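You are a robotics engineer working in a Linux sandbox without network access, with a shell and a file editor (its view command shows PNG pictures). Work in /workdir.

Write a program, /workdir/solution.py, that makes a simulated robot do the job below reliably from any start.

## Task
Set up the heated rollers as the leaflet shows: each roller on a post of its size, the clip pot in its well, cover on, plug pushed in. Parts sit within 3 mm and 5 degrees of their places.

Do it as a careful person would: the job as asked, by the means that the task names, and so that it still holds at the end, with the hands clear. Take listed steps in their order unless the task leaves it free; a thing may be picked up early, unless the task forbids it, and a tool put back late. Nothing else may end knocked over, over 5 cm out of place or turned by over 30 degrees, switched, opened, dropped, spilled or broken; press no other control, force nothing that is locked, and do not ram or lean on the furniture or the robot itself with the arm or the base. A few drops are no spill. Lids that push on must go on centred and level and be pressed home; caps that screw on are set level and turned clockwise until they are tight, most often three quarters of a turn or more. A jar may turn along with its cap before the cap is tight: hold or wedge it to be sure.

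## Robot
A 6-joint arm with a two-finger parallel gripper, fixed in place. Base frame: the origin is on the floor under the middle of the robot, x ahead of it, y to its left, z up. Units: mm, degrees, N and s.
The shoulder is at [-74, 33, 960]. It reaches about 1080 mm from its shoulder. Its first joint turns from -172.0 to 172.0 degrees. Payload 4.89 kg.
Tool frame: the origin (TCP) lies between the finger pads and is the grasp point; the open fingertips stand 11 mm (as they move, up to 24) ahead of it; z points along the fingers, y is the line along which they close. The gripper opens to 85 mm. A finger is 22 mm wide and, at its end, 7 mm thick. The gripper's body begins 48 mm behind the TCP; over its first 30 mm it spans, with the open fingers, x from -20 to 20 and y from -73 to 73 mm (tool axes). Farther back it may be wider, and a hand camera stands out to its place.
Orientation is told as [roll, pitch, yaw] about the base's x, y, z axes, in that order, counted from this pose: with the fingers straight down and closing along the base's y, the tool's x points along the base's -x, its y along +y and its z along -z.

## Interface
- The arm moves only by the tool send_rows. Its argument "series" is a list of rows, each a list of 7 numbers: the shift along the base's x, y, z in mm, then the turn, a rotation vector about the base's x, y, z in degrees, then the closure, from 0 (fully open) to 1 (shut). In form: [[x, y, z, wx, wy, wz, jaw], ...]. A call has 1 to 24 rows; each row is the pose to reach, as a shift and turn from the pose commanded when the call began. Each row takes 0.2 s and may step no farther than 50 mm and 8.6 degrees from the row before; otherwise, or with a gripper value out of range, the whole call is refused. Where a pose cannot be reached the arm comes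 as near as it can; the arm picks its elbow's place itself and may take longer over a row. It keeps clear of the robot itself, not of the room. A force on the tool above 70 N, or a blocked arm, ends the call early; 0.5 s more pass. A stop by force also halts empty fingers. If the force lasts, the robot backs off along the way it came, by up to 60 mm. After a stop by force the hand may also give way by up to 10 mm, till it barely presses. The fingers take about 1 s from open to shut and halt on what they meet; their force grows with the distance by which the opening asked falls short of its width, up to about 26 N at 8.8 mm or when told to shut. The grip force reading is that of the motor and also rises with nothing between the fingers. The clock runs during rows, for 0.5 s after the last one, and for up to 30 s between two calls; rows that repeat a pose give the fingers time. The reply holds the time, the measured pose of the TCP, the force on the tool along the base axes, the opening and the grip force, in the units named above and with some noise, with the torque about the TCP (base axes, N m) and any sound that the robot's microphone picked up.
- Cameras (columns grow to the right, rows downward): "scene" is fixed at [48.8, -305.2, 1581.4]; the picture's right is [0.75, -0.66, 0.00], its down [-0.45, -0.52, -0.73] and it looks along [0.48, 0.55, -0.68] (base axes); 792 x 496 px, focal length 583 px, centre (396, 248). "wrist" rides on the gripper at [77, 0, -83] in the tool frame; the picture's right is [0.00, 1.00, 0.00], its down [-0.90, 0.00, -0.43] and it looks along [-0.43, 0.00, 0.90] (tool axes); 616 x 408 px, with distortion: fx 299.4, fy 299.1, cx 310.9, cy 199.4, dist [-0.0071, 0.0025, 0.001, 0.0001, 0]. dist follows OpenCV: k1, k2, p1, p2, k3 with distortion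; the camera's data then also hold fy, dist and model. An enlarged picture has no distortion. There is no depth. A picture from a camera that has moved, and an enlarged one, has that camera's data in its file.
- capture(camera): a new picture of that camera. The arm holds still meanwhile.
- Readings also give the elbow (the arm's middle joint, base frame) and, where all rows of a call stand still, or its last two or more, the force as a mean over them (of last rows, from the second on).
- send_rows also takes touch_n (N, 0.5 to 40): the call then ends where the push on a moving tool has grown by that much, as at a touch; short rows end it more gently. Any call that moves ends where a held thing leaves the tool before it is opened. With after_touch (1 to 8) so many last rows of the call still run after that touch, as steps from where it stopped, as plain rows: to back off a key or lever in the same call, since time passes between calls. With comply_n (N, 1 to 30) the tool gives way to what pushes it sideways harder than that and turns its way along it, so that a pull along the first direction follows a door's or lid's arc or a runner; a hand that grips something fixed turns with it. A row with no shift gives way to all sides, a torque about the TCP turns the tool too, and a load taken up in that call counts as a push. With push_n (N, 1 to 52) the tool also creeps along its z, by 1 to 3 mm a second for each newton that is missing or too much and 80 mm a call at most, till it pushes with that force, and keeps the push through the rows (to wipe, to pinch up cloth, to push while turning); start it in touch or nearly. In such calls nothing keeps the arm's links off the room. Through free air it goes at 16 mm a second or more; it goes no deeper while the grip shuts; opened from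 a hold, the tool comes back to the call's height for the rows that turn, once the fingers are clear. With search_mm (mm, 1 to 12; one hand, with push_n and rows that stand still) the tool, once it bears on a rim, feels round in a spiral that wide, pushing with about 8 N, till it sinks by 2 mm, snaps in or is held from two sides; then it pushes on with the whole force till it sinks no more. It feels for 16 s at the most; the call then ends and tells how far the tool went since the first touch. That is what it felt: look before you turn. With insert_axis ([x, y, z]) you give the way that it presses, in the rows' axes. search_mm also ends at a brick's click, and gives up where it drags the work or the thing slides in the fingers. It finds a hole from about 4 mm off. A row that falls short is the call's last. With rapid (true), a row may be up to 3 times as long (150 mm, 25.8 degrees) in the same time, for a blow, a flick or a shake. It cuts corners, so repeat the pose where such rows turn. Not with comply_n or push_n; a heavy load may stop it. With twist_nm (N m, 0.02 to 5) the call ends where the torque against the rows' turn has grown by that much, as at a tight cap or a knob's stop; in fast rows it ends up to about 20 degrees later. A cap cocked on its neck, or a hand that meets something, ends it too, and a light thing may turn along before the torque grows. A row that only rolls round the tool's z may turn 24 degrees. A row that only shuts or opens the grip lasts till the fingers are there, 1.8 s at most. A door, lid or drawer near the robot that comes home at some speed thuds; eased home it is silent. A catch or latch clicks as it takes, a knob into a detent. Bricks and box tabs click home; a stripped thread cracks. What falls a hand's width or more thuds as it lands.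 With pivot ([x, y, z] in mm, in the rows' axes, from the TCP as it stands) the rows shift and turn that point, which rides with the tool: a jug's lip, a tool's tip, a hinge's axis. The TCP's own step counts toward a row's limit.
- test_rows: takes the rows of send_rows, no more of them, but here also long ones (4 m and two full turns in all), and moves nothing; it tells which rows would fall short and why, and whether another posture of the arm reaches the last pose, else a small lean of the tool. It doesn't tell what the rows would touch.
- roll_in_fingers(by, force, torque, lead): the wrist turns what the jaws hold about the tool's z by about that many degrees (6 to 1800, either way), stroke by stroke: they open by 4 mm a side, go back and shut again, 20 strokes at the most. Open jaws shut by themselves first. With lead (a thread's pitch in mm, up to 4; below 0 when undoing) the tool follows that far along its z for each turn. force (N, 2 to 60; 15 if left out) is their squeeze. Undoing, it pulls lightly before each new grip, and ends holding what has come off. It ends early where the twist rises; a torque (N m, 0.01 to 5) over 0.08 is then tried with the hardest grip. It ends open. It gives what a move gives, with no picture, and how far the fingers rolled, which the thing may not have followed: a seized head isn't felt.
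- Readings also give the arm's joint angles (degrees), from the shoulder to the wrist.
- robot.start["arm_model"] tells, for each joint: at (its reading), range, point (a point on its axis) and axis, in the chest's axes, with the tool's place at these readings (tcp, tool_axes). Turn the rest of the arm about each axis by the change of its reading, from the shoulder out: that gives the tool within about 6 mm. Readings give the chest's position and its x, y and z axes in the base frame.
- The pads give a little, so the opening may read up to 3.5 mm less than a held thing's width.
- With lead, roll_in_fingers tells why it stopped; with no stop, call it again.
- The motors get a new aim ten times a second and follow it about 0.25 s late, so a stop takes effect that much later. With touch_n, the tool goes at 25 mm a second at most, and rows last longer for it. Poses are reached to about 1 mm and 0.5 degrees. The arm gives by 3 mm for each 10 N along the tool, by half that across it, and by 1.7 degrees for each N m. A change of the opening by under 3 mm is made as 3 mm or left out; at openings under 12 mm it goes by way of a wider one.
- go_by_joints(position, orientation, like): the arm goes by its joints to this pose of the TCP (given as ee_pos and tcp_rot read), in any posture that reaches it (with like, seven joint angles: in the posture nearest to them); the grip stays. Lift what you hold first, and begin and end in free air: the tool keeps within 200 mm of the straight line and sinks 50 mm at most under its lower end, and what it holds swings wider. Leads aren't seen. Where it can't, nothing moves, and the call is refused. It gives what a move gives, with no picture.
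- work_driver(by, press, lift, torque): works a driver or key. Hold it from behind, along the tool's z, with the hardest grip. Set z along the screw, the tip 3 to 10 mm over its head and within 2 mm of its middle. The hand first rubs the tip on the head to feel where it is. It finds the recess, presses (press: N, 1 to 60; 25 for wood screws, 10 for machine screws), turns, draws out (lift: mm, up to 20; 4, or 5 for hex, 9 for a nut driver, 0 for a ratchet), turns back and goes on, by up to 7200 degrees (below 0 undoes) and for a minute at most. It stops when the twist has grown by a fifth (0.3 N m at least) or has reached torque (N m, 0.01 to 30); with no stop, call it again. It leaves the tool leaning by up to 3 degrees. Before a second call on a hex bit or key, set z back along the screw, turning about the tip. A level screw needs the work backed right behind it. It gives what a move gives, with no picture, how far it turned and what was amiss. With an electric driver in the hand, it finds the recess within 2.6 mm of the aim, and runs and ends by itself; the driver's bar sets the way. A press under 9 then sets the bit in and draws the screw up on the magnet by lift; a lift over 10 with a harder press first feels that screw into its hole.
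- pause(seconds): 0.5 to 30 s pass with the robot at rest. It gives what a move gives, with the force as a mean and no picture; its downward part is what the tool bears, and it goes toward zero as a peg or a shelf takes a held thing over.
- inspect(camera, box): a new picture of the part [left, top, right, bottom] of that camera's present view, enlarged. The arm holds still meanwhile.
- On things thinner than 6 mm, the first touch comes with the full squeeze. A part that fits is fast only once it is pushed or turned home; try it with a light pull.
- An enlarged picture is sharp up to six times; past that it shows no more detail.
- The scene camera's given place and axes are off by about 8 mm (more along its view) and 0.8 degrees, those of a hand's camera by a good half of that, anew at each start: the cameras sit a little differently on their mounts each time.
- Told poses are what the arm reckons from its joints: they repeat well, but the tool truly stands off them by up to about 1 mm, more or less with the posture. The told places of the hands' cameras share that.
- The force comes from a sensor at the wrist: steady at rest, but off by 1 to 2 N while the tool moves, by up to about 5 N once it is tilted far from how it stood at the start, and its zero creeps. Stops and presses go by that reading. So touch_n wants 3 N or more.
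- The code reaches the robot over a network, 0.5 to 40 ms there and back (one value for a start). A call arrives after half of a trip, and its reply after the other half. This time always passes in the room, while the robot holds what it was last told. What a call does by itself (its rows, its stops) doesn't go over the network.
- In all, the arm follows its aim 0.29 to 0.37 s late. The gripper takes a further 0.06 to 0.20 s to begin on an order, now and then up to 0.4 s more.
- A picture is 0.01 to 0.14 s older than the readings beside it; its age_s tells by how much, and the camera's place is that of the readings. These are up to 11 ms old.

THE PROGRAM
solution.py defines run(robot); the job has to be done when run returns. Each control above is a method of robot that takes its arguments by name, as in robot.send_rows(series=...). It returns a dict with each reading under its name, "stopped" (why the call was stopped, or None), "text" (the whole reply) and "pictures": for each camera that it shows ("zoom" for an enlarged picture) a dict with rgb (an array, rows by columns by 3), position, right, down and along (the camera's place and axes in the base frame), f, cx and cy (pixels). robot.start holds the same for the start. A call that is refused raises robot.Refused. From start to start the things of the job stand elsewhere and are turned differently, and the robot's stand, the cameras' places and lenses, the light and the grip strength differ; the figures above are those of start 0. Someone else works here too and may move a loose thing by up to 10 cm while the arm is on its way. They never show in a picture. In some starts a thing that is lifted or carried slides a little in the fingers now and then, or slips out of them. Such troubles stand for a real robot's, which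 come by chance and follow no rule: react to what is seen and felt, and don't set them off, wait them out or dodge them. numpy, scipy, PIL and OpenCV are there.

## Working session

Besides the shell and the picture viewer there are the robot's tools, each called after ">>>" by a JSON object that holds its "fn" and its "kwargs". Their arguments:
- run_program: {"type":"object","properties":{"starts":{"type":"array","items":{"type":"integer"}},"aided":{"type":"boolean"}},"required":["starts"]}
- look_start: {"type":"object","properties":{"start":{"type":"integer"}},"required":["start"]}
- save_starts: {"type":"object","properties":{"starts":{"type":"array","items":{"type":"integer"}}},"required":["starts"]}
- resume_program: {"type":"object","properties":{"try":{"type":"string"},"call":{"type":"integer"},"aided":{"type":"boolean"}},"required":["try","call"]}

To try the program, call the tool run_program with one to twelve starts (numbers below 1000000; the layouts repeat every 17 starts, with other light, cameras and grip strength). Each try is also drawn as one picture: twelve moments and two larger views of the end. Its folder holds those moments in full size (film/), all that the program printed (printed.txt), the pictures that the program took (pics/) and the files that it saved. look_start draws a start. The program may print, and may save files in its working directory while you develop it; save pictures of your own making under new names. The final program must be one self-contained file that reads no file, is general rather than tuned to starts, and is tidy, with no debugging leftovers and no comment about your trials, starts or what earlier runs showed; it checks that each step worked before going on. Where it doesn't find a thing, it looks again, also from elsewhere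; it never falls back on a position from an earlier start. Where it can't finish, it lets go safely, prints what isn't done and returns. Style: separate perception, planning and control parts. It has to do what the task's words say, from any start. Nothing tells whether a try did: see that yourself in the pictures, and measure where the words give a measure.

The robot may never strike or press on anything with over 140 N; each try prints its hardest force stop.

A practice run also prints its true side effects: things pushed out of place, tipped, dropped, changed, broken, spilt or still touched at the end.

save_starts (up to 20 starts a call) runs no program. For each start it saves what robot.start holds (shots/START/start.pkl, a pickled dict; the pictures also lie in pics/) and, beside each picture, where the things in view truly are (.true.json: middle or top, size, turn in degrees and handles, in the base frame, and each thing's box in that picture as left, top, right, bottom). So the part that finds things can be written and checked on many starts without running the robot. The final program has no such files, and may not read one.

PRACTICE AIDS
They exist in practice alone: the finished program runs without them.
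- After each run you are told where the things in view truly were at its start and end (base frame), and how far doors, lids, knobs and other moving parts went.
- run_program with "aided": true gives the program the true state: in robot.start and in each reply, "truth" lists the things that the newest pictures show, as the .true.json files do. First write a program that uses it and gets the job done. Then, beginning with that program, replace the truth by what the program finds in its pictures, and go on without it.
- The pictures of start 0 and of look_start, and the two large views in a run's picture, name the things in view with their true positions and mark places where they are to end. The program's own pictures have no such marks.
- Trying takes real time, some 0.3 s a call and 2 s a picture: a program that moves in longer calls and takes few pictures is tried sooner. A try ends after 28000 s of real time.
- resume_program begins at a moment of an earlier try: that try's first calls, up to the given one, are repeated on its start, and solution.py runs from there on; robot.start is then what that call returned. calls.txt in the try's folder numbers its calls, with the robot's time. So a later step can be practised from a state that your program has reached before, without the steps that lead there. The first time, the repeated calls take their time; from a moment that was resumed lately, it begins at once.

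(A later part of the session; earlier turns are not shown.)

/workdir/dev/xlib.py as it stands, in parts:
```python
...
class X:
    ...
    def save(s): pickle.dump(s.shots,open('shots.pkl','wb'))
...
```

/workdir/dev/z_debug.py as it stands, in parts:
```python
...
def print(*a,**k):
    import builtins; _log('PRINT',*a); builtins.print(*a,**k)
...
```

>>> {"fn": "run_program", "kwargs": {"starts": [697,704,711,696,706,708,709,705,701,707,710,699], "aided": false}}

```text
start 697: the program ran to its end; ended at 492 s after 293 calls; force stops 0; side effects: none; picture: runs/026_start697/film.png
truly, at the start (base frame, mm): large hair roller middle [594.0, 748.0, 779.0], turned 125.0 degrees; large hair roller middle [632.0, 659.0, 779.0], turned -90.0 degrees; large hair roller middle [500.0, 592.0, 779.0], turned -90.0 degrees; large hair roller middle [583.0, 577.0, 779.0], turned 86.0 degrees; medium hair roller middle [380.0, 695.0, 771.0], turned -53.0 degrees; medium hair roller middle [572.0, 509.0, 779.0], turned 31.0 degrees; medium hair roller middle [645.0, 512.0, 779.0], turned -155.0 degrees; medium hair roller middle [566.0, 659.0, 779.0], turned -90.0 degrees; small hair roller middle [500.0, 659.0, 779.0], turned -90.0 degrees; small hair roller middle [510.0, 497.0, 779.0], turned 36.0 degrees; small hair roller middle [769.0, 667.0, 752.0], turned 89.0 degrees; small hair roller middle [632.0, 592.0, 779.0], turned -90.0 degrees; clip pot middle [708.0, 521.0, 778.0], turned -90.0 degrees; roller cover middle [561.0, -45.0, 791.0], turned 2.0 degrees; heater plug middle [703.0, 90.0, 748.0], turned 90.0 degrees; roller heater middle [555.0, 310.0, 793.0], turned -90.0 degrees
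truly, at the end (base frame, mm): large hair roller middle [600.0, 424.0, 829.0], turned 95.0 degrees; large hair roller middle [601.0, 368.0, 829.0], turned -120.0 degrees; large hair roller middle [601.0, 312.0, 829.0], turned -120.0 degrees; large hair roller middle [601.0, 256.0, 829.0], turned 71.0 degrees; medium hair roller middle [552.0, 367.0, 829.0], turned -83.0 degrees; medium hair roller middle [551.0, 423.0, 829.0], turned 16.0 degrees; medium hair roller middle [552.0, 312.0, 829.0], turned -169.0 degrees; medium hair roller middle [552.0, 255.0, 829.0], turned -91.0 degrees; small hair roller middle [507.0, 312.0, 829.0], turned -120.0 degrees; small hair roller middle [507.0, 255.0, 829.0], turned 20.0 degrees; small hair roller middle [507.0, 423.0, 829.0], turned 60.0 degrees; small hair roller middle [507.0, 368.0, 829.0], turned -105.0 degrees; clip pot middle [555.0, 203.0, 820.0], turned -119.0 degrees; roller cover middle [555.0, 310.0, 841.0], turned -90.0 degrees; heater plug middle [585.0, 157.0, 764.0], turned 1.0 degrees; roller heater middle [555.0, 310.0, 793.0], turned -90.0 degrees
Looking again: things about the part were moved.
Done: rollers and pot seated, cover on, plug in.

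start 704: the program ran to its end; ended at 514 s after 291 calls; force stops 0; side effects: none; picture: runs/026_start704/film.png
truly, at the start (base frame, mm): large hair roller middle [669.0, -72.0, 779.0], turned -143.0 degrees; large hair roller middle [682.0, -141.0, 779.0], turned -90.0 degrees; large hair roller middle [538.0, -195.0, 779.0], turned 103.0 degrees; large hair roller middle [616.0, -208.0, 779.0], turned -90.0 degrees; medium hair roller middle [467.0, -105.0, 771.0], turned 61.0 degrees; medium hair roller middle [603.0, -322.0, 776.0], turned -85.0 degrees; medium hair roller middle [707.0, -292.0, 779.0], turned -173.0 degrees; medium hair roller middle [600.0, -262.0, 779.0], turned -9.0 degrees; small hair roller middle [610.0, -153.0, 779.0], turned -50.0 degrees; small hair roller middle [530.0, -276.0, 779.0], turned -3.0 degrees; small hair roller middle [749.0, -50.0, 779.0], turned 172.0 degrees; small hair roller middle [559.0, -327.0, 775.0], turned -103.0 degrees; clip pot middle [750.0, -200.0, 778.0], turned 65.0 degrees; roller cover middle [671.0, -838.0, 791.0], turned 178.0 degrees; heater plug middle [754.0, -710.0, 748.0], turned 90.0 degrees
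truly, at the end (base frame, mm): large hair roller middle [651.0, -545.0, 829.0], turned -158.0 degrees; large hair roller middle [651.0, -433.0, 829.0], turned -120.0 degrees; large hair roller middle [651.0, -489.0, 829.0], turned 88.0 degrees; large hair roller middle [651.0, -377.0, 829.0], turned -75.0 degrees; medium hair roller middle [602.0, -489.0, 829.0], turned 45.0 degrees; medium hair roller middle [602.0, -377.0, 829.0], turned -103.0 degrees; medium hair roller middle [602.0, -545.0, 829.0], turned -172.0 degrees; medium hair roller middle [602.0, -433.0, 829.0], turned -23.0 degrees; small hair roller middle [558.0, -545.0, 829.0], turned -81.0 degrees; small hair roller middle [557.0, -489.0, 829.0], turned -18.0 degrees; small hair roller middle [557.0, -433.0, 829.0], turned 124.0 degrees; small hair roller middle [557.0, -377.0, 829.0], turned -42.0 degrees; clip pot middle [604.0, -598.0, 820.0], turned 20.0 degrees; roller cover middle [605.0, -491.0, 841.0], turned 90.0 degrees; heater plug middle [635.0, -644.0, 764.0], turned 1.0 degrees; roller heater middle [605.0, -490.0, 793.0], turned -90.0 degrees
Done: rollers and pot seated, cover on, plug in.

start 711: the program ran to its end; ended at 610 s after 340 calls; force stops 0; side effects: none; picture: runs/026_start711/film.png
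truly, at the start (base frame, mm): large hair roller middle [784.0, 750.0, 758.0], turned -3.0 degrees; large hair roller middle [726.0, 592.0, 779.0], turned -2.0 degrees; large hair roller middle [600.0, 541.0, 779.0], turned -90.0 degrees; large hair roller middle [666.0, 541.0, 779.0], turned -90.0 degrees; medium hair roller middle [534.0, 680.0, 756.0], turned 88.0 degrees; medium hair roller middle [662.0, 428.0, 777.0], turned -6.0 degrees; medium hair roller middle [747.0, 447.0, 779.0], turned -133.0 degrees; medium hair roller middle [666.0, 608.0, 779.0], turned -90.0 degrees; small hair roller middle [606.0, 599.0, 779.0], turned 44.0 degrees; small hair roller middle [600.0, 474.0, 779.0], turned -90.0 degrees; small hair roller middle [717.0, 747.0, 752.0], turned 3.0 degrees; small hair roller middle [732.0, 541.0, 779.0], turned -90.0 degrees; clip pot middle [807.0, 569.0, 778.0], turned -95.0 degrees; roller cover middle [612.0, -79.0, 791.0], turned -71.0 degrees; heater plug middle [804.0, 40.0, 748.0], turned 90.0 degrees
truly, at the end (base frame, mm): large hair roller middle [701.0, 373.0, 829.0], turned -120.0 degrees; large hair roller middle [701.0, 262.0, 829.0], turned -17.0 degrees; large hair roller middle [701.0, 317.0, 829.0], turned -89.0 degrees; large hair roller middle [701.0, 205.0, 829.0], turned -90.0 degrees; medium hair roller middle [652.0, 261.0, 829.0], turned -40.0 degrees; medium hair roller middle [651.0, 373.0, 829.0], turned 53.0 degrees; medium hair roller middle [652.0, 317.0, 829.0], turned -148.0 degrees; medium hair roller middle [652.0, 205.0, 829.0], turned -120.0 degrees; small hair roller middle [608.0, 205.0, 829.0], turned 15.0 degrees; small hair roller middle [607.0, 317.0, 829.0], turned -105.0 degrees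; small hair roller middle [607.0, 373.0, 829.0], turned 33.0 degrees; small hair roller middle [607.0, 262.0, 829.0], turned -105.0 degrees; clip pot middle [656.0, 152.0, 820.0], turned -169.0 degrees; roller cover middle [656.0, 259.0, 841.0], turned 90.0 degrees; heater plug middle [685.0, 106.0, 764.0], turned 1.0 degrees; roller heater middle [655.0, 260.0, 793.0], turned -90.0 degrees
Looking again: a move ended early (stopped in row 6: the held thing left the tool; the commanded pose is now the measured one).
Done: rollers and pot seated, cover on, plug in.

start 696: the program ran to its end; ended at 623 s after 336 calls; force stops 0; side effects: none; picture: runs/026_start696/film.png
truly, at the start (base frame, mm): large hair roller middle [528.0, 847.0, 758.0], turned 5.0 degrees; large hair roller middle [616.0, 704.0, 779.0], turned 176.0 degrees; large hair roller middle [440.0, 620.0, 758.0], turned -98.0 degrees; large hair roller middle [566.0, 641.0, 779.0], turned -90.0 degrees; medium hair roller middle [418.0, 775.0, 771.0], turned 70.0 degrees; medium hair roller middle [566.0, 574.0, 779.0], turned -90.0 degrees; medium hair roller middle [632.0, 574.0, 779.0], turned -90.0 degrees; medium hair roller middle [551.0, 707.0, 779.0], turned 163.0 degrees; small hair roller middle [500.0, 708.0, 779.0], turned -90.0 degrees; small hair roller middle [503.0, 546.0, 779.0], turned -62.0 degrees; small hair roller middle [694.0, 500.0, 752.0], turned 178.0 degrees; small hair roller middle [650.0, 642.0, 779.0], turned 93.0 degrees; clip pot middle [720.0, 729.0, 778.0], turned -70.0 degrees; roller cover middle [571.0, -38.0, 791.0], turned -5.0 degrees; heater plug middle [704.0, 140.0, 748.0], turned 90.0 degrees; roller heater middle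 [555.0, 360.0, 793.0], turned -90.0 degrees
truly, at the end (base frame, mm): large hair roller middle [601.0, 473.0, 829.0], turned 139.0 degrees; large hair roller middle [601.0, 362.0, 829.0], turned 146.0 degrees; large hair roller middle [601.0, 418.0, 829.0], turned 157.0 degrees; large hair roller middle [601.0, 305.0, 829.0], turned -90.0 degrees; medium hair roller middle [552.0, 417.0, 829.0], turned 71.0 degrees; medium hair roller middle [552.0, 473.0, 829.0], turned -91.0 degrees; medium hair roller middle [552.0, 305.0, 829.0], turned -105.0 degrees; medium hair roller middle [552.0, 361.0, 829.0], turned 147.0 degrees; small hair roller middle [508.0, 305.0, 829.0], turned -120.0 degrees; small hair roller middle [507.0, 361.0, 829.0], turned -77.0 degrees; small hair roller middle [507.0, 473.0, 829.0], turned -16.0 degrees; small hair roller middle [507.0, 417.0, 829.0], turned 78.0 degrees; clip pot middle [555.0, 252.0, 820.0], turned -101.0 degrees; roller cover middle [555.0, 361.0, 841.0], turned 90.0 degrees; heater plug middle [585.0, 206.0, 764.0], turned 1.0 degrees; roller heater middle [555.0, 360.0, 793.0], turned -90.0 degrees
Looking again: the fingers did not close on the medium roller.
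Done: rollers and pot seated, cover on, plug in.

start 706: the program ran to its end; ended at 463 s after 276 calls; force stops 0; side effects: none; picture: runs/026_start706/film.png
truly, at the start (base frame, mm): large hair roller middle [765.0, 442.0, 779.0], turned -163.0 degrees; large hair roller middle [708.0, 353.0, 779.0], turned 164.0 degrees; large hair roller middle [540.0, 294.0, 779.0], turned 44.0 degrees; large hair roller middle [616.0, 292.0, 779.0], turned -90.0 degrees; medium hair roller middle [371.0, 409.0, 771.0], turned 56.0 degrees; medium hair roller middle [616.0, 225.0, 779.0], turned -90.0 degrees; medium hair roller middle [692.0, 212.0, 779.0], turned 21.0 degrees; medium hair roller middle [616.0, 359.0, 779.0], turned -90.0 degrees; small hair roller middle [550.0, 359.0, 779.0], turned -90.0 degrees; small hair roller middle [550.0, 225.0, 779.0], turned -90.0 degrees; small hair roller middle [681.0, 497.0, 752.0], turned 1.0 degrees; small hair roller middle [667.0, 277.0, 779.0], turned 149.0 degrees; clip pot middle [546.0, 458.0, 778.0], turned -176.0 degrees; roller cover middle [607.0, -377.0, 791.0], turned 12.0 degrees; heater plug middle [754.0, -210.0, 748.0], turned 90.0 degrees
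truly, at the end (base frame, mm): large hair roller middle [651.0, 68.0, 829.0], turned 167.0 degrees; large hair roller middle [651.0, 123.0, 829.0], turned 135.0 degrees; large hair roller middle [651.0, 11.0, 829.0], turned 45.0 degrees; large hair roller middle [651.0, -44.0, 829.0], turned -90.0 degrees; medium hair roller middle [602.0, 67.0, 829.0], turned 10.0 degrees; medium hair roller middle [602.0, 11.0, 829.0], turned -120.0 degrees; medium hair roller middle [602.0, -45.0, 829.0], turned 20.0 degrees; medium hair roller middle [602.0, 123.0, 829.0], turned -120.0 degrees; small hair roller middle [557.0, -45.0, 829.0], turned -120.0 degrees; small hair roller middle [557.0, 67.0, 829.0], turned -105.0 degrees; small hair roller middle [557.0, 124.0, 829.0], turned -45.0 degrees; small hair roller middle [557.0, 11.0, 829.0], turned 119.0 degrees; clip pot middle [605.0, -98.0, 820.0], turned 124.0 degrees; roller cover middle [604.0, 10.0, 841.0], turned 90.0 degrees; heater plug middle [635.0, -143.0, 764.0], turned 0.0 degrees; roller heater middle [605.0, 10.0, 793.0], turned -90.0 degrees
Looking again: the fingers did not close on the large roller.
Done: rollers and pot seated, cover on, plug in.

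start 708: the program ran to its end; ended at 479 s after 279 calls; force stops 0; side effects: none; picture: runs/026_start708/film.png
truly, at the start (base frame, mm): large hair roller middle [732.0, 534.0, 779.0], turned -37.0 degrees; large hair roller middle [632.0, 558.0, 779.0], turned -90.0 degrees; large hair roller middle [500.0, 491.0, 779.0], turned -90.0 degrees; large hair roller middle [566.0, 491.0, 779.0], turned -90.0 degrees; medium hair roller middle [500.0, 625.0, 779.0], turned -90.0 degrees; medium hair roller middle [566.0, 424.0, 779.0], turned -90.0 degrees; medium hair roller middle [632.0, 424.0, 779.0], turned -90.0 degrees; medium hair roller middle [566.0, 558.0, 779.0], turned -90.0 degrees; small hair roller middle [500.0, 558.0, 779.0], turned -90.0 degrees; small hair roller middle [506.0, 442.0, 779.0], turned -10.0 degrees; small hair roller middle [660.0, 698.0, 752.0], turned -177.0 degrees; small hair roller middle [632.0, 491.0, 779.0], turned -90.0 degrees; clip pot middle [696.0, 405.0, 778.0], turned -102.0 degrees; roller cover middle [543.0, -189.0, 791.0], turned 3.0 degrees; heater plug middle [704.0, -10.0, 748.0], turned 90.0 degrees
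truly, at the end (base frame, mm): large hair roller middle [601.0, 155.0, 829.0], turned -37.0 degrees; large hair roller middle [601.0, 212.0, 829.0], turned -120.0 degrees; large hair roller middle [601.0, 324.0, 829.0], turned -90.0 degrees; large hair roller middle [601.0, 268.0, 829.0], turned -120.0 degrees; medium hair roller middle [552.0, 267.0, 829.0], turned -120.0 degrees; medium hair roller middle [551.0, 155.0, 829.0], turned -90.0 degrees; medium hair roller middle [552.0, 211.0, 829.0], turned -120.0 degrees; medium hair roller middle [552.0, 324.0, 829.0], turned -120.0 degrees; small hair roller middle [507.0, 267.0, 829.0], turned -120.0 degrees; small hair roller middle [507.0, 211.0, 829.0], turned -42.0 degrees; small hair roller middle [507.0, 323.0, 829.0], turned -145.0 degrees; small hair roller middle [508.0, 155.0, 829.0], turned -105.0 degrees; clip pot middle [555.0, 102.0, 820.0], turned -132.0 degrees; roller cover middle [555.0, 209.0, 841.0], turned 90.0 degrees; heater plug middle [585.0, 56.0, 764.0], turned 1.0 degrees; roller heater middle [555.0, 210.0, 793.0], turned -90.0 degrees
Done: rollers and pot seated, cover on, plug in.

start 709: the program ran to its end; ended at 456 s after 272 calls; force stops 0; side effects: none; picture: runs/026_start709/film.png
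truly, at the start (base frame, mm): large hair roller middle [283.0, 692.0, 779.0], turned 12.0 degrees; large hair roller middle [370.0, 665.0, 779.0], turned -45.0 degrees; large hair roller middle [304.0, 559.0, 779.0], turned 23.0 degrees; large hair roller middle [383.0, 566.0, 779.0], turned 39.0 degrees; medium hair roller middle [221.0, 630.0, 779.0], turned 27.0 degrees; medium hair roller middle [454.0, 581.0, 779.0], turned -143.0 degrees; medium hair roller middle [499.0, 537.0, 776.0], turned -151.0 degrees; medium hair roller middle [324.0, 618.0, 779.0], turned -45.0 degrees; small hair roller middle [409.0, 495.0, 779.0], turned 116.0 degrees; small hair roller middle [341.0, 427.0, 752.0], turned -41.0 degrees; small hair roller middle [409.0, 697.0, 779.0], turned -94.0 degrees; small hair roller middle [419.0, 640.0, 779.0], turned 63.0 degrees; clip pot middle [371.0, 782.0, 778.0], turned -54.0 degrees; roller cover middle [780.0, 90.0, 791.0], turned -141.0 degrees; heater plug middle [823.0, 314.0, 748.0], turned 135.0 degrees
truly, at the end (base frame, mm): large hair roller middle [554.0, 437.0, 829.0], turned -18.0 degrees; large hair roller middle [593.0, 397.0, 829.0], turned -75.0 degrees; large hair roller middle [633.0, 358.0, 829.0], turned 7.0 degrees; large hair roller middle [515.0, 477.0, 829.0], turned 23.0 degrees; medium hair roller middle [519.0, 402.0, 829.0], turned -3.0 degrees; medium hair roller middle [598.0, 323.0, 829.0], turned -143.0 degrees; medium hair roller middle [480.0, 442.0, 829.0], turned -61.0 degrees; medium hair roller middle [559.0, 363.0, 829.0], turned -90.0 degrees; small hair roller middle [488.0, 371.0, 829.0], turned 101.0 degrees; small hair roller middle [448.0, 410.0, 829.0], turned 78.0 degrees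; small hair roller middle [527.0, 331.0, 829.0], turned -123.0 degrees; small hair roller middle [567.0, 291.0, 829.0], turned 48.0 degrees; clip pot middle [638.0, 287.0, 820.0], turned -128.0 degrees; roller cover middle [561.0, 365.0, 841.0], turned 135.0 degrees; heater plug middle [692.0, 277.0, 764.0], turned 46.0 degrees; roller heater middle [562.0, 364.0, 793.0], turned -45.0 degrees
Looking again: a large roller is not where it was seen.
Done: rollers and pot seated, cover on, plug in.

start 705: the program ran to its end; ended at 453 s after 274 calls; force stops 0; side effects: none; picture: runs/026_start705/film.png
truly, at the start (base frame, mm): large hair roller middle [731.0, 533.0, 779.0], turned -30.0 degrees; large hair roller middle [632.0, 558.0, 779.0], turned -90.0 degrees; large hair roller middle [500.0, 491.0, 779.0], turned -90.0 degrees; large hair roller middle [566.0, 491.0, 779.0], turned -90.0 degrees; medium hair roller middle [436.0, 639.0, 771.0], turned 40.0 degrees; medium hair roller middle [549.0, 400.0, 779.0], turned -22.0 degrees; medium hair roller middle [632.0, 392.0, 779.0], turned -33.0 degrees; medium hair roller middle [566.0, 558.0, 779.0], turned -90.0 degrees; small hair roller middle [499.0, 540.0, 779.0], turned -116.0 degrees; small hair roller middle [490.0, 412.0, 779.0], turned 118.0 degrees; small hair roller middle [709.0, 434.0, 779.0], turned 12.0 degrees; small hair roller middle [632.0, 491.0, 779.0], turned -90.0 degrees; clip pot middle [704.0, 713.0, 762.0], turned 171.0 degrees; roller cover middle [533.0, -127.0, 791.0], turned -97.0 degrees; heater plug middle [704.0, -10.0, 748.0], turned 90.0 degrees
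truly, at the end (base frame, mm): large hair roller middle [601.0, 156.0, 829.0], turned -29.0 degrees; large hair roller middle [601.0, 212.0, 829.0], turned -120.0 degrees; large hair roller middle [601.0, 323.0, 829.0], turned -90.0 degrees; large hair roller middle [601.0, 268.0, 829.0], turned -120.0 degrees; medium hair roller middle [552.0, 267.0, 829.0], turned 10.0 degrees; medium hair roller middle [552.0, 155.0, 829.0], turned -22.0 degrees; medium hair roller middle [552.0, 324.0, 829.0], turned -3.0 degrees; medium hair roller middle [552.0, 211.0, 829.0], turned -135.0 degrees; small hair roller middle [507.0, 323.0, 829.0], turned -130.0 degrees; small hair roller middle [507.0, 268.0, 829.0], turned 104.0 degrees; small hair roller middle [507.0, 211.0, 829.0], turned -3.0 degrees; small hair roller middle [507.0, 155.0, 829.0], turned -105.0 degrees; clip pot middle [555.0, 103.0, 820.0], turned -131.0 degrees; roller cover middle [555.0, 211.0, 841.0], turned -90.0 degrees; heater plug middle [585.0, 56.0, 764.0], turned 0.0 degrees; roller heater middle [555.0, 210.0, 793.0], turned -90.0 degrees
Done: rollers and pot seated, cover on, plug in.

start 701: the program ran to its end; ended at 487 s after 301 calls; force stops 0; side effects: none; picture: runs/026_start701/film.png
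truly, at the start (base frame, mm): large hair roller middle [653.0, 736.0, 779.0], turned -26.0 degrees; large hair roller middle [632.0, 659.0, 779.0], turned -90.0 degrees; large hair roller middle [502.0, 611.0, 779.0], turned 167.0 degrees; large hair roller middle [566.0, 592.0, 779.0], turned -90.0 degrees; medium hair roller middle [402.0, 707.0, 771.0], turned -69.0 degrees; medium hair roller middle [566.0, 525.0, 779.0], turned -90.0 degrees; medium hair roller middle [632.0, 525.0, 779.0], turned -90.0 degrees; medium hair roller middle [566.0, 659.0, 779.0], turned -90.0 degrees; small hair roller middle [500.0, 659.0, 779.0], turned -90.0 degrees; small hair roller middle [504.0, 498.0, 779.0], turned 56.0 degrees; small hair roller middle [707.0, 728.0, 779.0], turned -5.0 degrees; small hair roller middle [635.0, 609.0, 779.0], turned 77.0 degrees; clip pot middle [770.0, 501.0, 775.0], turned 76.0 degrees; roller cover middle [512.0, -70.0, 791.0], turned 177.0 degrees; heater plug middle [703.0, 90.0, 748.0], turned 90.0 degrees; roller heater middle [555.0, 310.0, 793.0], turned -90.0 degrees
truly, at the end (base frame, mm): large hair roller middle [599.0, 424.0, 829.0], turned -89.0 degrees; large hair roller middle [601.0, 256.0, 829.0], turned -90.0 degrees; large hair roller middle [600.0, 368.0, 829.0], turned 167.0 degrees; large hair roller middle [600.0, 312.0, 829.0], turned -103.0 degrees; medium hair roller middle [551.0, 368.0, 829.0], turned -98.0 degrees; medium hair roller middle [550.0, 423.0, 829.0], turned -120.0 degrees; medium hair roller middle [551.0, 312.0, 829.0], turned -75.0 degrees; medium hair roller middle [551.0, 256.0, 829.0], turned -90.0 degrees; small hair roller middle [506.0, 311.0, 829.0], turned -120.0 degrees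; small hair roller middle [506.0, 255.0, 829.0], turned 41.0 degrees; small hair roller middle [505.0, 423.0, 829.0], turned -18.0 degrees; small hair roller middle [506.0, 367.0, 829.0], turned 62.0 degrees; clip pot middle [555.0, 203.0, 820.0], turned 21.0 degrees; roller cover middle [555.0, 310.0, 841.0], turned -90.0 degrees; heater plug middle [585.0, 157.0, 764.0], turned 1.0 degrees; roller heater middle [554.0, 310.0, 793.0], turned -90.0 degrees
Looking again: a large roller is not where it was seen.
Looking again: a move ended early (stopped in row 4: the held thing left the tool; the commanded pose is now the measured one).
Done: rollers and pot seated, cover on, plug in.

start 707: the program ran to its end; ended at 428 s after 262 calls; force stops 0; side effects: none; picture: runs/026_start707/film.png
truly, at the start (base frame, mm): large hair roller middle [699.0, 701.0, 779.0], turned 16.0 degrees; large hair roller middle [632.0, 659.0, 779.0], turned -90.0 degrees; large hair roller middle [500.0, 592.0, 779.0], turned -90.0 degrees; large hair roller middle [562.0, 611.0, 779.0], turned -91.0 degrees; medium hair roller middle [498.0, 740.0, 779.0], turned 52.0 degrees; medium hair roller middle [576.0, 496.0, 779.0], turned 49.0 degrees; medium hair roller middle [632.0, 525.0, 779.0], turned -90.0 degrees; medium hair roller middle [566.0, 659.0, 779.0], turned -90.0 degrees; small hair roller middle [500.0, 659.0, 779.0], turned -90.0 degrees; small hair roller middle [512.0, 517.0, 779.0], turned 174.0 degrees; small hair roller middle [684.0, 623.0, 779.0], turned 126.0 degrees; small hair roller middle [632.0, 592.0, 779.0], turned -90.0 degrees; clip pot middle [746.0, 474.0, 774.0], turned 180.0 degrees; roller cover middle [502.0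, -16.0, 791.0], turned 75.0 degrees; heater plug middle [704.0, 90.0, 748.0], turned 90.0 degrees; heater cord middle [915.0, 19.0, 760.0]
truly, at the end (base frame, mm): large hair roller middle [601.0, 423.0, 829.0], turned 0.0 degrees; large hair roller middle [601.0, 255.0, 829.0], turned -90.0 degrees; large hair roller middle [601.0, 312.0, 829.0], turned -120.0 degrees; large hair roller middle [601.0, 367.0, 829.0], turned -76.0 degrees; medium hair roller middle [552.0, 367.0, 829.0], turned 22.0 degrees; medium hair roller middle [551.0, 423.0, 829.0], turned 63.0 degrees; medium hair roller middle [552.0, 311.0, 829.0], turned -106.0 degrees; medium hair roller middle [552.0, 255.0, 829.0], turned -90.0 degrees; small hair roller middle [507.0, 424.0, 829.0], turned -106.0 degrees; small hair roller middle [507.0, 255.0, 829.0], turned 160.0 degrees; small hair roller middle [507.0, 311.0, 829.0], turned 110.0 degrees; small hair roller middle [507.0, 367.0, 829.0], turned -105.0 degrees; clip pot middle [555.0, 202.0, 820.0], turned -159.0 degrees; roller cover middle [555.0, 310.0, 841.0], turned 90.0 degrees; heater plug middle [585.0, 156.0, 764.0], turned 1.0 degrees; roller heater middle [555.0, 310.0, 793.0], turned -90.0 degrees
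Looking again: a large roller is not where it was seen.
Done: rollers and pot seated, cover on, plug in.

start 710: the program ran to its end; ended at 421 s after 257 calls; force stops 0; side effects: none; picture: runs/026_start710/film.png
truly, at the start (base frame, mm): large hair roller middle [783.0, 690.0, 779.0], turned -49.0 degrees; large hair roller middle [682.0, 608.0, 779.0], turned -90.0 degrees; large hair roller middle [550.0, 542.0, 779.0], turned -90.0 degrees; large hair roller middle [616.0, 541.0, 779.0], turned -90.0 degrees; medium hair roller middle [587.0, 677.0, 779.0], turned 69.0 degrees; medium hair roller middle [632.0, 446.0, 779.0], turned 61.0 degrees; medium hair roller middle [696.0, 451.0, 779.0], turned -155.0 degrees; medium hair roller middle [628.0, 600.0, 779.0], turned 43.0 degrees; small hair roller middle [565.0, 604.0, 779.0], turned 36.0 degrees; small hair roller middle [557.0, 423.0, 775.0], turned 96.0 degrees; small hair roller middle [648.0, 709.0, 779.0], turned 137.0 degrees; small hair roller middle [666.0, 506.0, 779.0], turned 155.0 degrees; clip pot middle [763.0, 531.0, 778.0], turned 6.0 degrees; roller cover middle [541.0, -124.0, 791.0], turned 29.0 degrees; heater plug middle [754.0, 40.0, 748.0], turned 90.0 degrees; roller heater middle [605.0, 260.0, 793.0], turned -90.0 degrees
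truly, at the end (base frame, mm): large hair roller middle [651.0, 373.0, 829.0], turned -109.0 degrees; large hair roller middle [650.0, 205.0, 829.0], turned -105.0 degrees; large hair roller middle [651.0, 261.0, 829.0], turned -120.0 degrees; large hair roller middle [650.0, 317.0, 829.0], turned -90.0 degrees; medium hair roller middle [601.0, 317.0, 829.0], turned 40.0 degrees; medium hair roller middle [602.0, 373.0, 829.0], turned 76.0 degrees; medium hair roller middle [601.0, 261.0, 829.0], turned -156.0 degrees; medium hair roller middle [602.0, 206.0, 829.0], turned 43.0 degrees; small hair roller middle [557.0, 206.0, 829.0], turned 21.0 degrees; small hair roller middle [556.0, 373.0, 829.0], turned 157.0 degrees; small hair roller middle [557.0, 317.0, 829.0], turned 122.0 degrees; small hair roller middle [557.0, 261.0, 829.0], turned 139.0 degrees; clip pot middle [605.0, 153.0, 820.0], turned -23.0 degrees; roller cover middle [605.0, 261.0, 841.0], turned 90.0 degrees; heater plug middle [635.0, 107.0, 764.0], turned 0.0 degrees; roller heater middle [605.0, 260.0, 793.0], turned -90.0 degrees
Done: rollers and pot seated, cover on, plug in.

start 699: the program ran to its end; ended at 433 s after 262 calls; force stops 0; side effects: none; picture: runs/026_start699/film.png
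truly, at the start (base frame, mm): large hair roller middle [664.0, 506.0, 779.0], turned -111.0 degrees; large hair roller middle [732.0, 408.0, 779.0], turned -90.0 degrees; large hair roller middle [600.0, 342.0, 779.0], turned -90.0 degrees; large hair roller middle [661.0, 307.0, 779.0], turned -8.0 degrees; medium hair roller middle [483.0, 469.0, 771.0], turned -175.0 degrees; medium hair roller middle [678.0, 228.0, 776.0], turned -163.0 degrees; medium hair roller middle [746.0, 243.0, 779.0], turned -87.0 degrees; medium hair roller middle [666.0, 408.0, 779.0], turned -90.0 degrees; small hair roller middle [600.0, 408.0, 779.0], turned -90.0 degrees; small hair roller middle [600.0, 274.0, 779.0], turned -90.0 degrees; small hair roller middle [696.0, 455.0, 779.0], turned -170.0 degrees; small hair roller middle [727.0, 311.0, 779.0], turned 105.0 degrees; clip pot middle [820.0, 396.0, 778.0], turned -153.0 degrees; roller cover middle [588.0, -299.0, 791.0], turned 92.0 degrees; heater plug middle [804.0, -160.0, 748.0], turned 90.0 degrees; roller heater middle [655.0, 60.0, 793.0], turned -90.0 degrees
truly, at the end (base frame, mm): large hair roller middle [701.0, 6.0, 829.0], turned -126.0 degrees; large hair roller middle [701.0, 174.0, 829.0], turned -60.0 degrees; large hair roller middle [701.0, 118.0, 829.0], turned -120.0 degrees; large hair roller middle [701.0, 61.0, 829.0], turned -8.0 degrees; medium hair roller middle [653.0, 5.0, 829.0], turned 169.0 degrees; medium hair roller middle [652.0, 174.0, 829.0], turned -102.0 degrees; medium hair roller middle [652.0, 61.0, 829.0], turned -133.0 degrees; medium hair roller middle [652.0, 117.0, 829.0], turned -120.0 degrees; small hair roller middle [607.0, 5.0, 829.0], turned -105.0 degrees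; small hair roller middle [607.0, 117.0, 829.0], turned -105.0 degrees; small hair roller middle [607.0, 61.0, 829.0], turned 160.0 degrees; small hair roller middle [607.0, 173.0, 829.0], turned 90.0 degrees; clip pot middle [655.0, -48.0, 820.0], turned 162.0 degrees; roller cover middle [656.0, 60.0, 841.0], turned 90.0 degrees; heater plug middle [685.0, -94.0, 764.0], turned 1.0 degrees; roller heater middle [655.0, 60.0, 793.0], turned -90.0 degrees
Looking again: a large roller is not where it was seen.
Done: rollers and pot seated, cover on, plug in.
```

```bash
cd /workdir && ls runs/026_start697 runs/026_start697/film && cat > /tmp/chk.py <<'EOF'
import numpy as np
# (heater xy, yaw), large, medium, small, pot, cover(x,y,yaw), plug(x,y,yaw): from the reported true end places
T={
697:((555,310,-90),[(600,424),(601,368),(601,312),(601,256)],[(552,367),(551,423),(552,312),(552,255)],[(507,312),(507,255),(507,423),(507,368)],(555,203),(555,310,-90),(585,157,1)),
704:((605,-490,-90),[(651,-545),(651,-433),(651,-489),(651,-377)],[(602,-489),(602,-377),(602,-545),(602,-433)],[(558,-545),(557,-489),(557,-433),(557,-377)],(604,-598),(605,-491,90),(635,-644,1)),
711:((655,260,-90),[(701,373),(701,262),(701,317),(701,205)],[(652,261),(651,373),(652,317),(652,205)],[(608,205),(607,317),(607,373),(607,262)],(656,152),(656,259,90),(685,106,1)),
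696:((555,360,-90),[(601,473),(601,362),(601,418),(601,305)],[(552,417),(552,473),(552,305),(552,361)],[(508,305),(507,361),(507,473),(507,417)],(555,252),(555,361,90),(585,206,1)),
706:((605,10,-90),[(651,68),(651,123),(651,11),(651,-44)],[(602,67),(602,11),(602,-45),(602,123)],[(557,-45),(557,67),(557,124),(557,11)],(605,-98),(604,10,90),(635,-143,0)),
708:((555,210,-90),[(601,155),(601,212),(601,324),(601,268)],[(552,267),(551,155),(552,211),(552,324)],[(507,267),(507,211),(507,323),(508,155)],(555,102),(555,209,90),(585,56,1)),
709:((562,364,-45),[(554,437),(593,397),(633,358),(515,477)],[(519,402),(598,323),(480,442),(559,363)],[(488,371),(448,410),(527,331),(567,291)],(638,287),(561,365,135),(692,277,46)),
705:((555,210,-90),[(601,156),(601,212),(601,323),(601,268)],[(552,267),(552,155),(552,324),(552,211)],[(507,323),(507,268),(507,211),(507,155)],(555,103),(555,211,-90),(585,56,0)),
701:((554,310,-90),[(599,424),(601,256),(600,368),(600,312)],[(551,368),(550,423),(551,312),(551,256)],[(506,311),(506,255),(505,423),(506,367)],(555,203),(555,310,-90),(585,157,1)),
707:((555,310,-90),[(601,423),(601,255),(601,312),(601,367)],[(552,367),(551,423),(552,311),(552,255)],[(507,424),(507,255),(507,311),(507,367)],(555,202),(555,310,90),(585,156,1)),
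710:((605,260,-90),[(651,373),(650,205),(651,261),(650,317)],[(601,317),(602,373),(601,261),(602,206)],[(557,206),(556,373),(557,317),(557,261)],(605,153),(605,261,90),(635,107,0)),
699:((655,60,-90),[(701,6),(701,174),(701,118),(701,61)],[(653,5),(652,174),(652,61),(652,117)],[(607,5),(607,117),(607,61),(607,173)],(655,-48),(656,60,90),(685,-94,1)),
}
import sys; sys.path.insert(0,'/workdir')
import solution as S
for k in S.KINDS: print(k.name, getattr(k,'seats',None))
for s,(h,L,M,Sm,pot,cov,plug) in T.items():
    a=np.radians(h[2]); R=np.array([[np.cos(a),np.sin(a)],[-np.sin(a),np.cos(a)]])
    f=lambda p:R@(np.array(p[:2])-h[:2])
    out=[]
    for k,pts in zip(('L','M','S'),(L,M,Sm)):
        out.append((k,np.round(sorted(map(tuple,map(f,pts))),0).tolist()))
    print(s,out,'pot',f(pot).round(),'cov',f(cov).round(),(cov[2]-h[2])%180,'plug',f(plug).round(),plug[2]-h[2]-90)
EOF
python3 /tmp/chk.py; sed -n 20,99p src/a_head.py
```

```text
runs/026_start697:
calls.txt
film
film.png
pics
printed.txt
solution.py

runs/026_start697/film:
00_0s.png
01_20s.png
02_49s.png
03_76s.png
04_101s.png
05_131s.png
06_160s.png
07_200s.png
08_252s.png
09_318s.png
10_398s.png
11_492s.png
large roller None
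medium roller None
small roller None
clip pot None
697 [('L', [[-114.0, 45.0], [-58.0, 46.0], [-2.0, 46.0], [54.0, 46.0]]), ('M', [[-113.0, -4.0], [-57.0, -3.0], [-2.0, -3.0], [55.0, -3.0]]), ('S', [[-113.0, -48.0], [-58.0, -48.0], [-2.0, -48.0], [55.0, -48.0]])] pot [107.  -0.] cov [0. 0.] 0 plug [153.  30.] 1
704 [('L', [[-113.0, 46.0], [-57.0, 46.0], [-1.0, 46.0], [55.0, 46.0]]), ('M', [[-113.0, -3.0], [-57.0, -3.0], [-1.0, -3.0], [55.0, -3.0]]), ('S', [[-113.0, -48.0], [-57.0, -48.0], [-1.0, -48.0], [55.0, -47.0]])] pot [108.  -1.] cov [ 1. -0.] 0 plug [154.  30.] 1
711 [('L', [[-113.0, 46.0], [-57.0, 46.0], [-2.0, 46.0], [55.0, 46.0]]), ('M', [[-113.0, -4.0], [-57.0, -3.0], [-1.0, -3.0], [55.0, -3.0]]), ('S', [[-113.0, -48.0], [-57.0, -48.0], [-2.0, -48.0], [55.0, -47.0]])] pot [108.   1.] cov [1. 1.] 0 plug [154.  30.] 1
696 [('L', [[-113.0, 46.0], [-58.0, 46.0], [-2.0, 46.0], [55.0, 46.0]]), ('M', [[-113.0, -3.0], [-57.0, -3.0], [-1.0, -3.0], [55.0, -3.0]]), ('S', [[-113.0, -48.0], [-57.0, -48.0], [-1.0, -48.0], [55.0, -47.0]])] pot [108.  -0.] cov [-1.  0.] 0 plug [154.  30.] 1
706 [('L', [[-113.0, 46.0], [-58.0, 46.0], [-1.0, 46.0], [54.0, 46.0]]), ('M', [[-113.0, -3.0], [-57.0, -3.0], [-1.0, -3.0], [55.0, -3.0]]), ('S', [[-114.0, -48.0], [-57.0, -48.0], [-1.0, -48.0], [55.0, -48.0]])] pot [108.  -0.] cov [-0. -1.] 0 plug [153.  30.] 0
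708 [('L', [[-114.0, 46.0], [-58.0, 46.0], [-2.0, 46.0], [55.0, 46.0]]), ('M', [[-114.0, -3.0], [-57.0, -3.0], [-1.0, -3.0], [55.0, -4.0]]), ('S', [[-113.0, -48.0], [-57.0, -48.0], [-1.0, -48.0], [55.0, -47.0]])] pot [108.  -0.] cov [ 1. -0.] 0 plug [154.  30.] 1
709 [('L', [[-113.0, 47.0], [-57.0, 46.0], [-1.0, 45.0], [54.0, 46.0]]), ('M', [[-113.0, -3.0], [-57.0, -4.0], [-1.0, -3.0], [54.0, -4.0]]), ('S', [[-113.0, -48.0], [-57.0, -47.0], [-1.0, -48.0], [55.0, -48.0]])] pot [108.  -1.] cov [-1.  0.] 0 plug [153.  30.] 1
705 [('L', [[-113.0, 46.0], [-58.0, 46.0], [-2.0, 46.0], [54.0, 46.0]]), ('M', [[-114.0, -3.0], [-57.0, -3.0], [-1.0, -3.0], [55.0, -3.0]]), ('S', [[-113.0, -48.0], [-58.0, -48.0], [-1.0, -48.0], [55.0, -48.0]])] pot [107.  -0.] cov [-1.  0.] 0 plug [154.  30.] 0
701 [('L', [[-114.0, 45.0], [-58.0, 46.0], [-2.0, 46.0], [54.0, 47.0]]), ('M', [[-113.0, -4.0], [-58.0, -3.0], [-2.0, -3.0], [54.0, -3.0]]), ('S', [[-113.0, -49.0], [-57.0, -48.0], [-1.0, -48.0], [55.0, -48.0]])] pot [107.   1.] cov [0. 1.] 0 plug [153.  31.] 1
707 [('L', [[-113.0, 46.0], [-57.0, 46.0], [-2.0, 46.0], [55.0, 46.0]]), ('M', [[-113.0, -4.0], [-57.0, -3.0], [-1.0, -3.0], [55.0, -3.0]]), ('S', [[-114.0, -48.0], [-57.0, -48.0], [-1.0, -48.0], [55.0, -48.0]])] pot [108.  -0.] cov [0. 0.] 0 plug [154.  30.] 1
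710 [('L', [[-113.0, 46.0], [-57.0, 45.0], [-1.0, 46.0], [55.0, 45.0]]), ('M', [[-113.0, -3.0], [-57.0, -4.0], [-1.0, -4.0], [54.0, -3.0]]), ('S', [[-113.0, -49.0], [-57.0, -48.0], [-1.0, -48.0], [54.0, -48.0]])] pot [107.  -0.] cov [-1.  0.] 0 plug [153.  30.] 0
699 [('L', [[-114.0, 46.0], [-58.0, 46.0], [-1.0, 46.0], [54.0, 46.0]]), ('M', [[-114.0, -3.0], [-57.0, -3.0], [-1.0, -3.0], [55.0, -2.0]]), ('S', [[-113.0, -48.0], [-57.0, -48.0], [-1.0, -48.0], [55.0, -48.0]])] pot [108.  -0.] cov [0. 1.] 0 plug [154.  30.] 1
# ======================================================================================


@dataclass(frozen=True)
class Kind:
    """A kind of cylindrical part. Its frame: origin in the middle, z toward its top."""
    name: str
    count: int
    radius: float
    length: float
    hue: float
    hue_range: float
    saturation: float  # the least that still counts as its colour
    tint: tuple  # a mix of red, green and blue that is higher on it than on wood or grey


LARGE = Kind("large roller", 4, 19.0, 62.0, 283.0, 36.0, 0.20, (0.5, -1.0, 0.5))
MEDIUM = Kind("medium roller", 4, 16.0, 62.0, 345.0, 25.0, 0.26, (0.5, -1.0, 0.5))
SMALL = Kind("small roller", 4, 12.5, 62.0, 160.0, 42.0, 0.22, (-1.0, 0.5, 0.5))
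POT = Kind("clip pot", 1, 22.5, 60.0, 48.0, 16.0, 0.55, (0.0, 0.73, -1.0))
KINDS = (LARGE, MEDIUM, SMALL, POT)  # in the leaflet's order

RING_WIDTH = 4.0  # of the white rings at a roller's ends
LABEL = (-12.7, 10.0)  # where the pot's white label begins and ends along its axis

# Heater frame: origin on the table under its middle, x toward the well, y toward the large posts.
HEATER_HALF = (145.0, 78.0)
LEDGE_HEIGHT = 49.5
DECK_HALF = (141.2, 74.0)
DECK_HEIGHT = 58.0
DECK_EDGE_HEIGHT = 56.3
DECK_GREY = (1.055, 1.0, 1.045)  # red, green and blue
POST_HEIGHT = 107.0
POST_COLUMNS = (55.2, -0.8, -56.8, -112.8)
POST_ROWS = {LARGE: 46.3, MEDIUM: -2.7, SMALL: -47.6}
POST_TOP_RADII = {LARGE: 9.0, MEDIUM: 6.0, SMALL: 3.0}
WELL = (108.6, 0.0, 50.0)
INLET = (145.0, 30.0, 24.0)
INLET_HALF = (9.9, 5.3)


@dataclass(frozen=True)
class Seat:
    """Where the middle of a part of this kind belongs, in the heater's frame."""
    kind: Kind
    place: tuple


SEATS = (*(Seat(kind, (x, y, DECK_HEIGHT + kind.length / 2))
           for kind, y in POST_ROWS.items() for x in POST_COLUMNS),
         Seat(POT, (*WELL[:2], WELL[2] + POT.length / 2)))

# Cover frame: origin in the middle of its rim, x along the handle.
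COVER_HALF = (145.0, 78.0)
COVER_HEIGHT = 78.5
HANDLE_HALF = (35.0, 8.0, 12.25)

# Plug frame: origin in the middle of its body, x toward the nose.
PLUG_HALF = (15.0, 12.0, 8.5)
NOSE_HALF = (6.25, 8.5, 4.2)
NOSE_LENGTH = 13.0

MAT_HALF = (135.0, 130.0)
MAT_HEIGHT = 8.0

# Leaflet frame: origin in the middle of its foot, y the way it leans.
LEAFLET_SIZE = (420.0, 297.0)
LEAFLET_LEAN = 25.5

USUAL_TABLE_HEIGHT = 740.0  # only where the search begins; the height is then measured

FULL_OPENING = 85.0


class Trouble(Exception):
    """A step did not work; the job looks again and goes on from what it finds."""


class GiveUp(Exception):
    """The job cannot be finished."""
```

View /workdir/runs/026_start701/film.png

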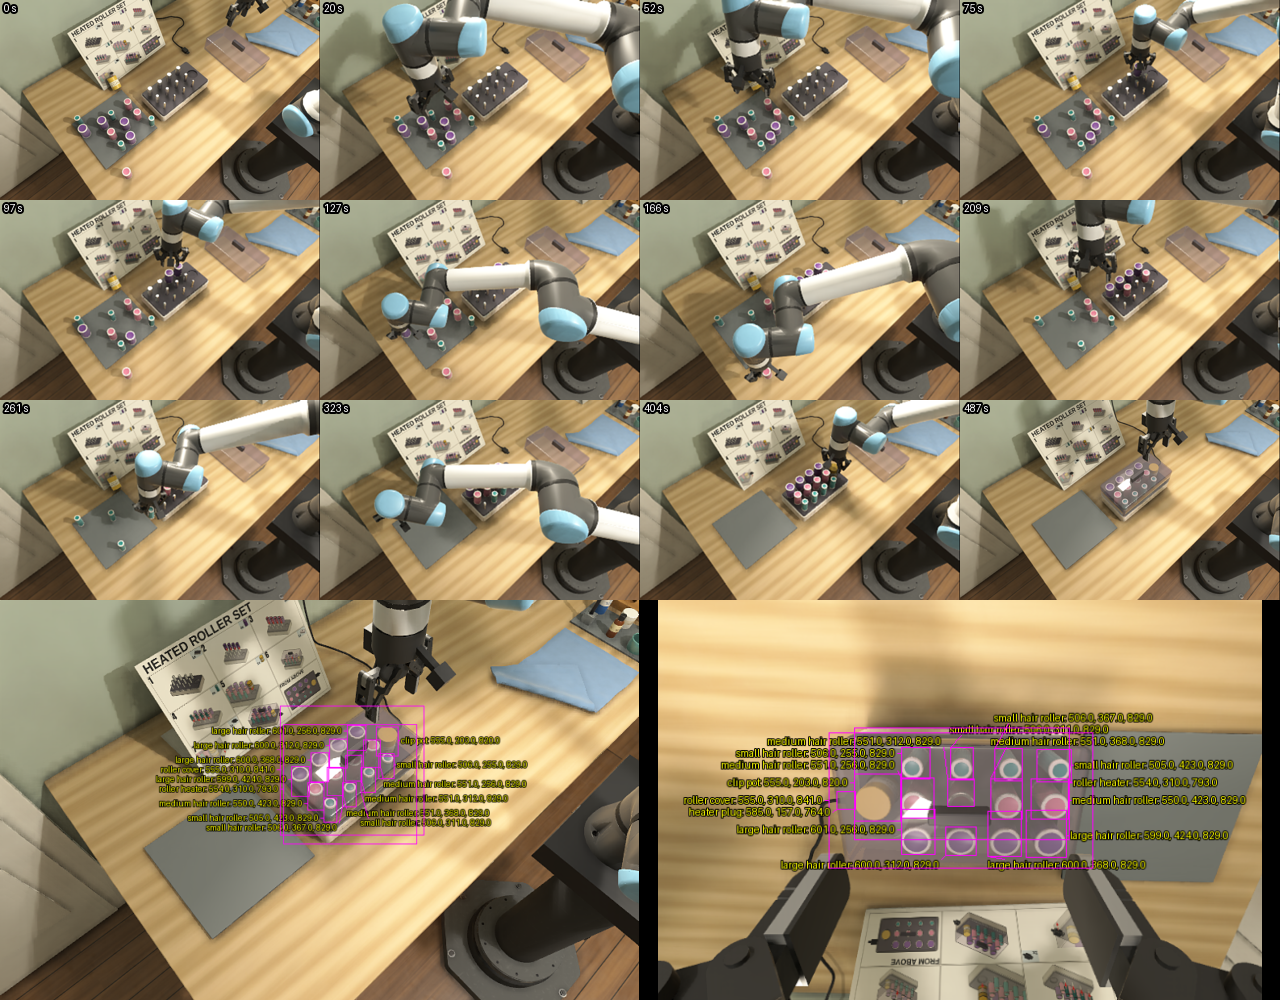

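```bash
cd /workdir && python3 - <<'EOF'
from PIL import Image, ImageDraw
import glob
ds=sorted(glob.glob('runs/026_start*'))
W,H=460,288
sh=Image.new('RGB',(W*4,H*3))
for i,d in enumerate(ds):
    im=Image.open(sorted(glob.glob(d+'/film/*.png'))[-1]).convert('RGB')
    im=im.resize((W,H),Image.LANCZOS); ImageDraw.Draw(im).text((4,4),d[-3:],fill='red')
    sh.paste(im,((i%4)*W,(i//4)*H))
sh.save('/tmp/ends026.png')
EOF
for s in 711 701; do echo == $s; grep -n -iE -B2 -A3 "left the tool|thud" runs/026_start$s/calls.txt | cut -c1-220; done; head -12 runs/026_start696/calls.txt | cut -c1-200
```

```text
== 711
== 701
1 0.1 s capture
2 2.4 s send_rows
3 2.4 s capture
4 5.7 s send_rows
5 5.7 s capture
6 10.6 s send_rows
7 11.8 s send_rows
8 11.8 s capture
9 16.0 s send_rows
10 16.0 s capture
11 19.4 s send_rows
12 19.4 s capture
```

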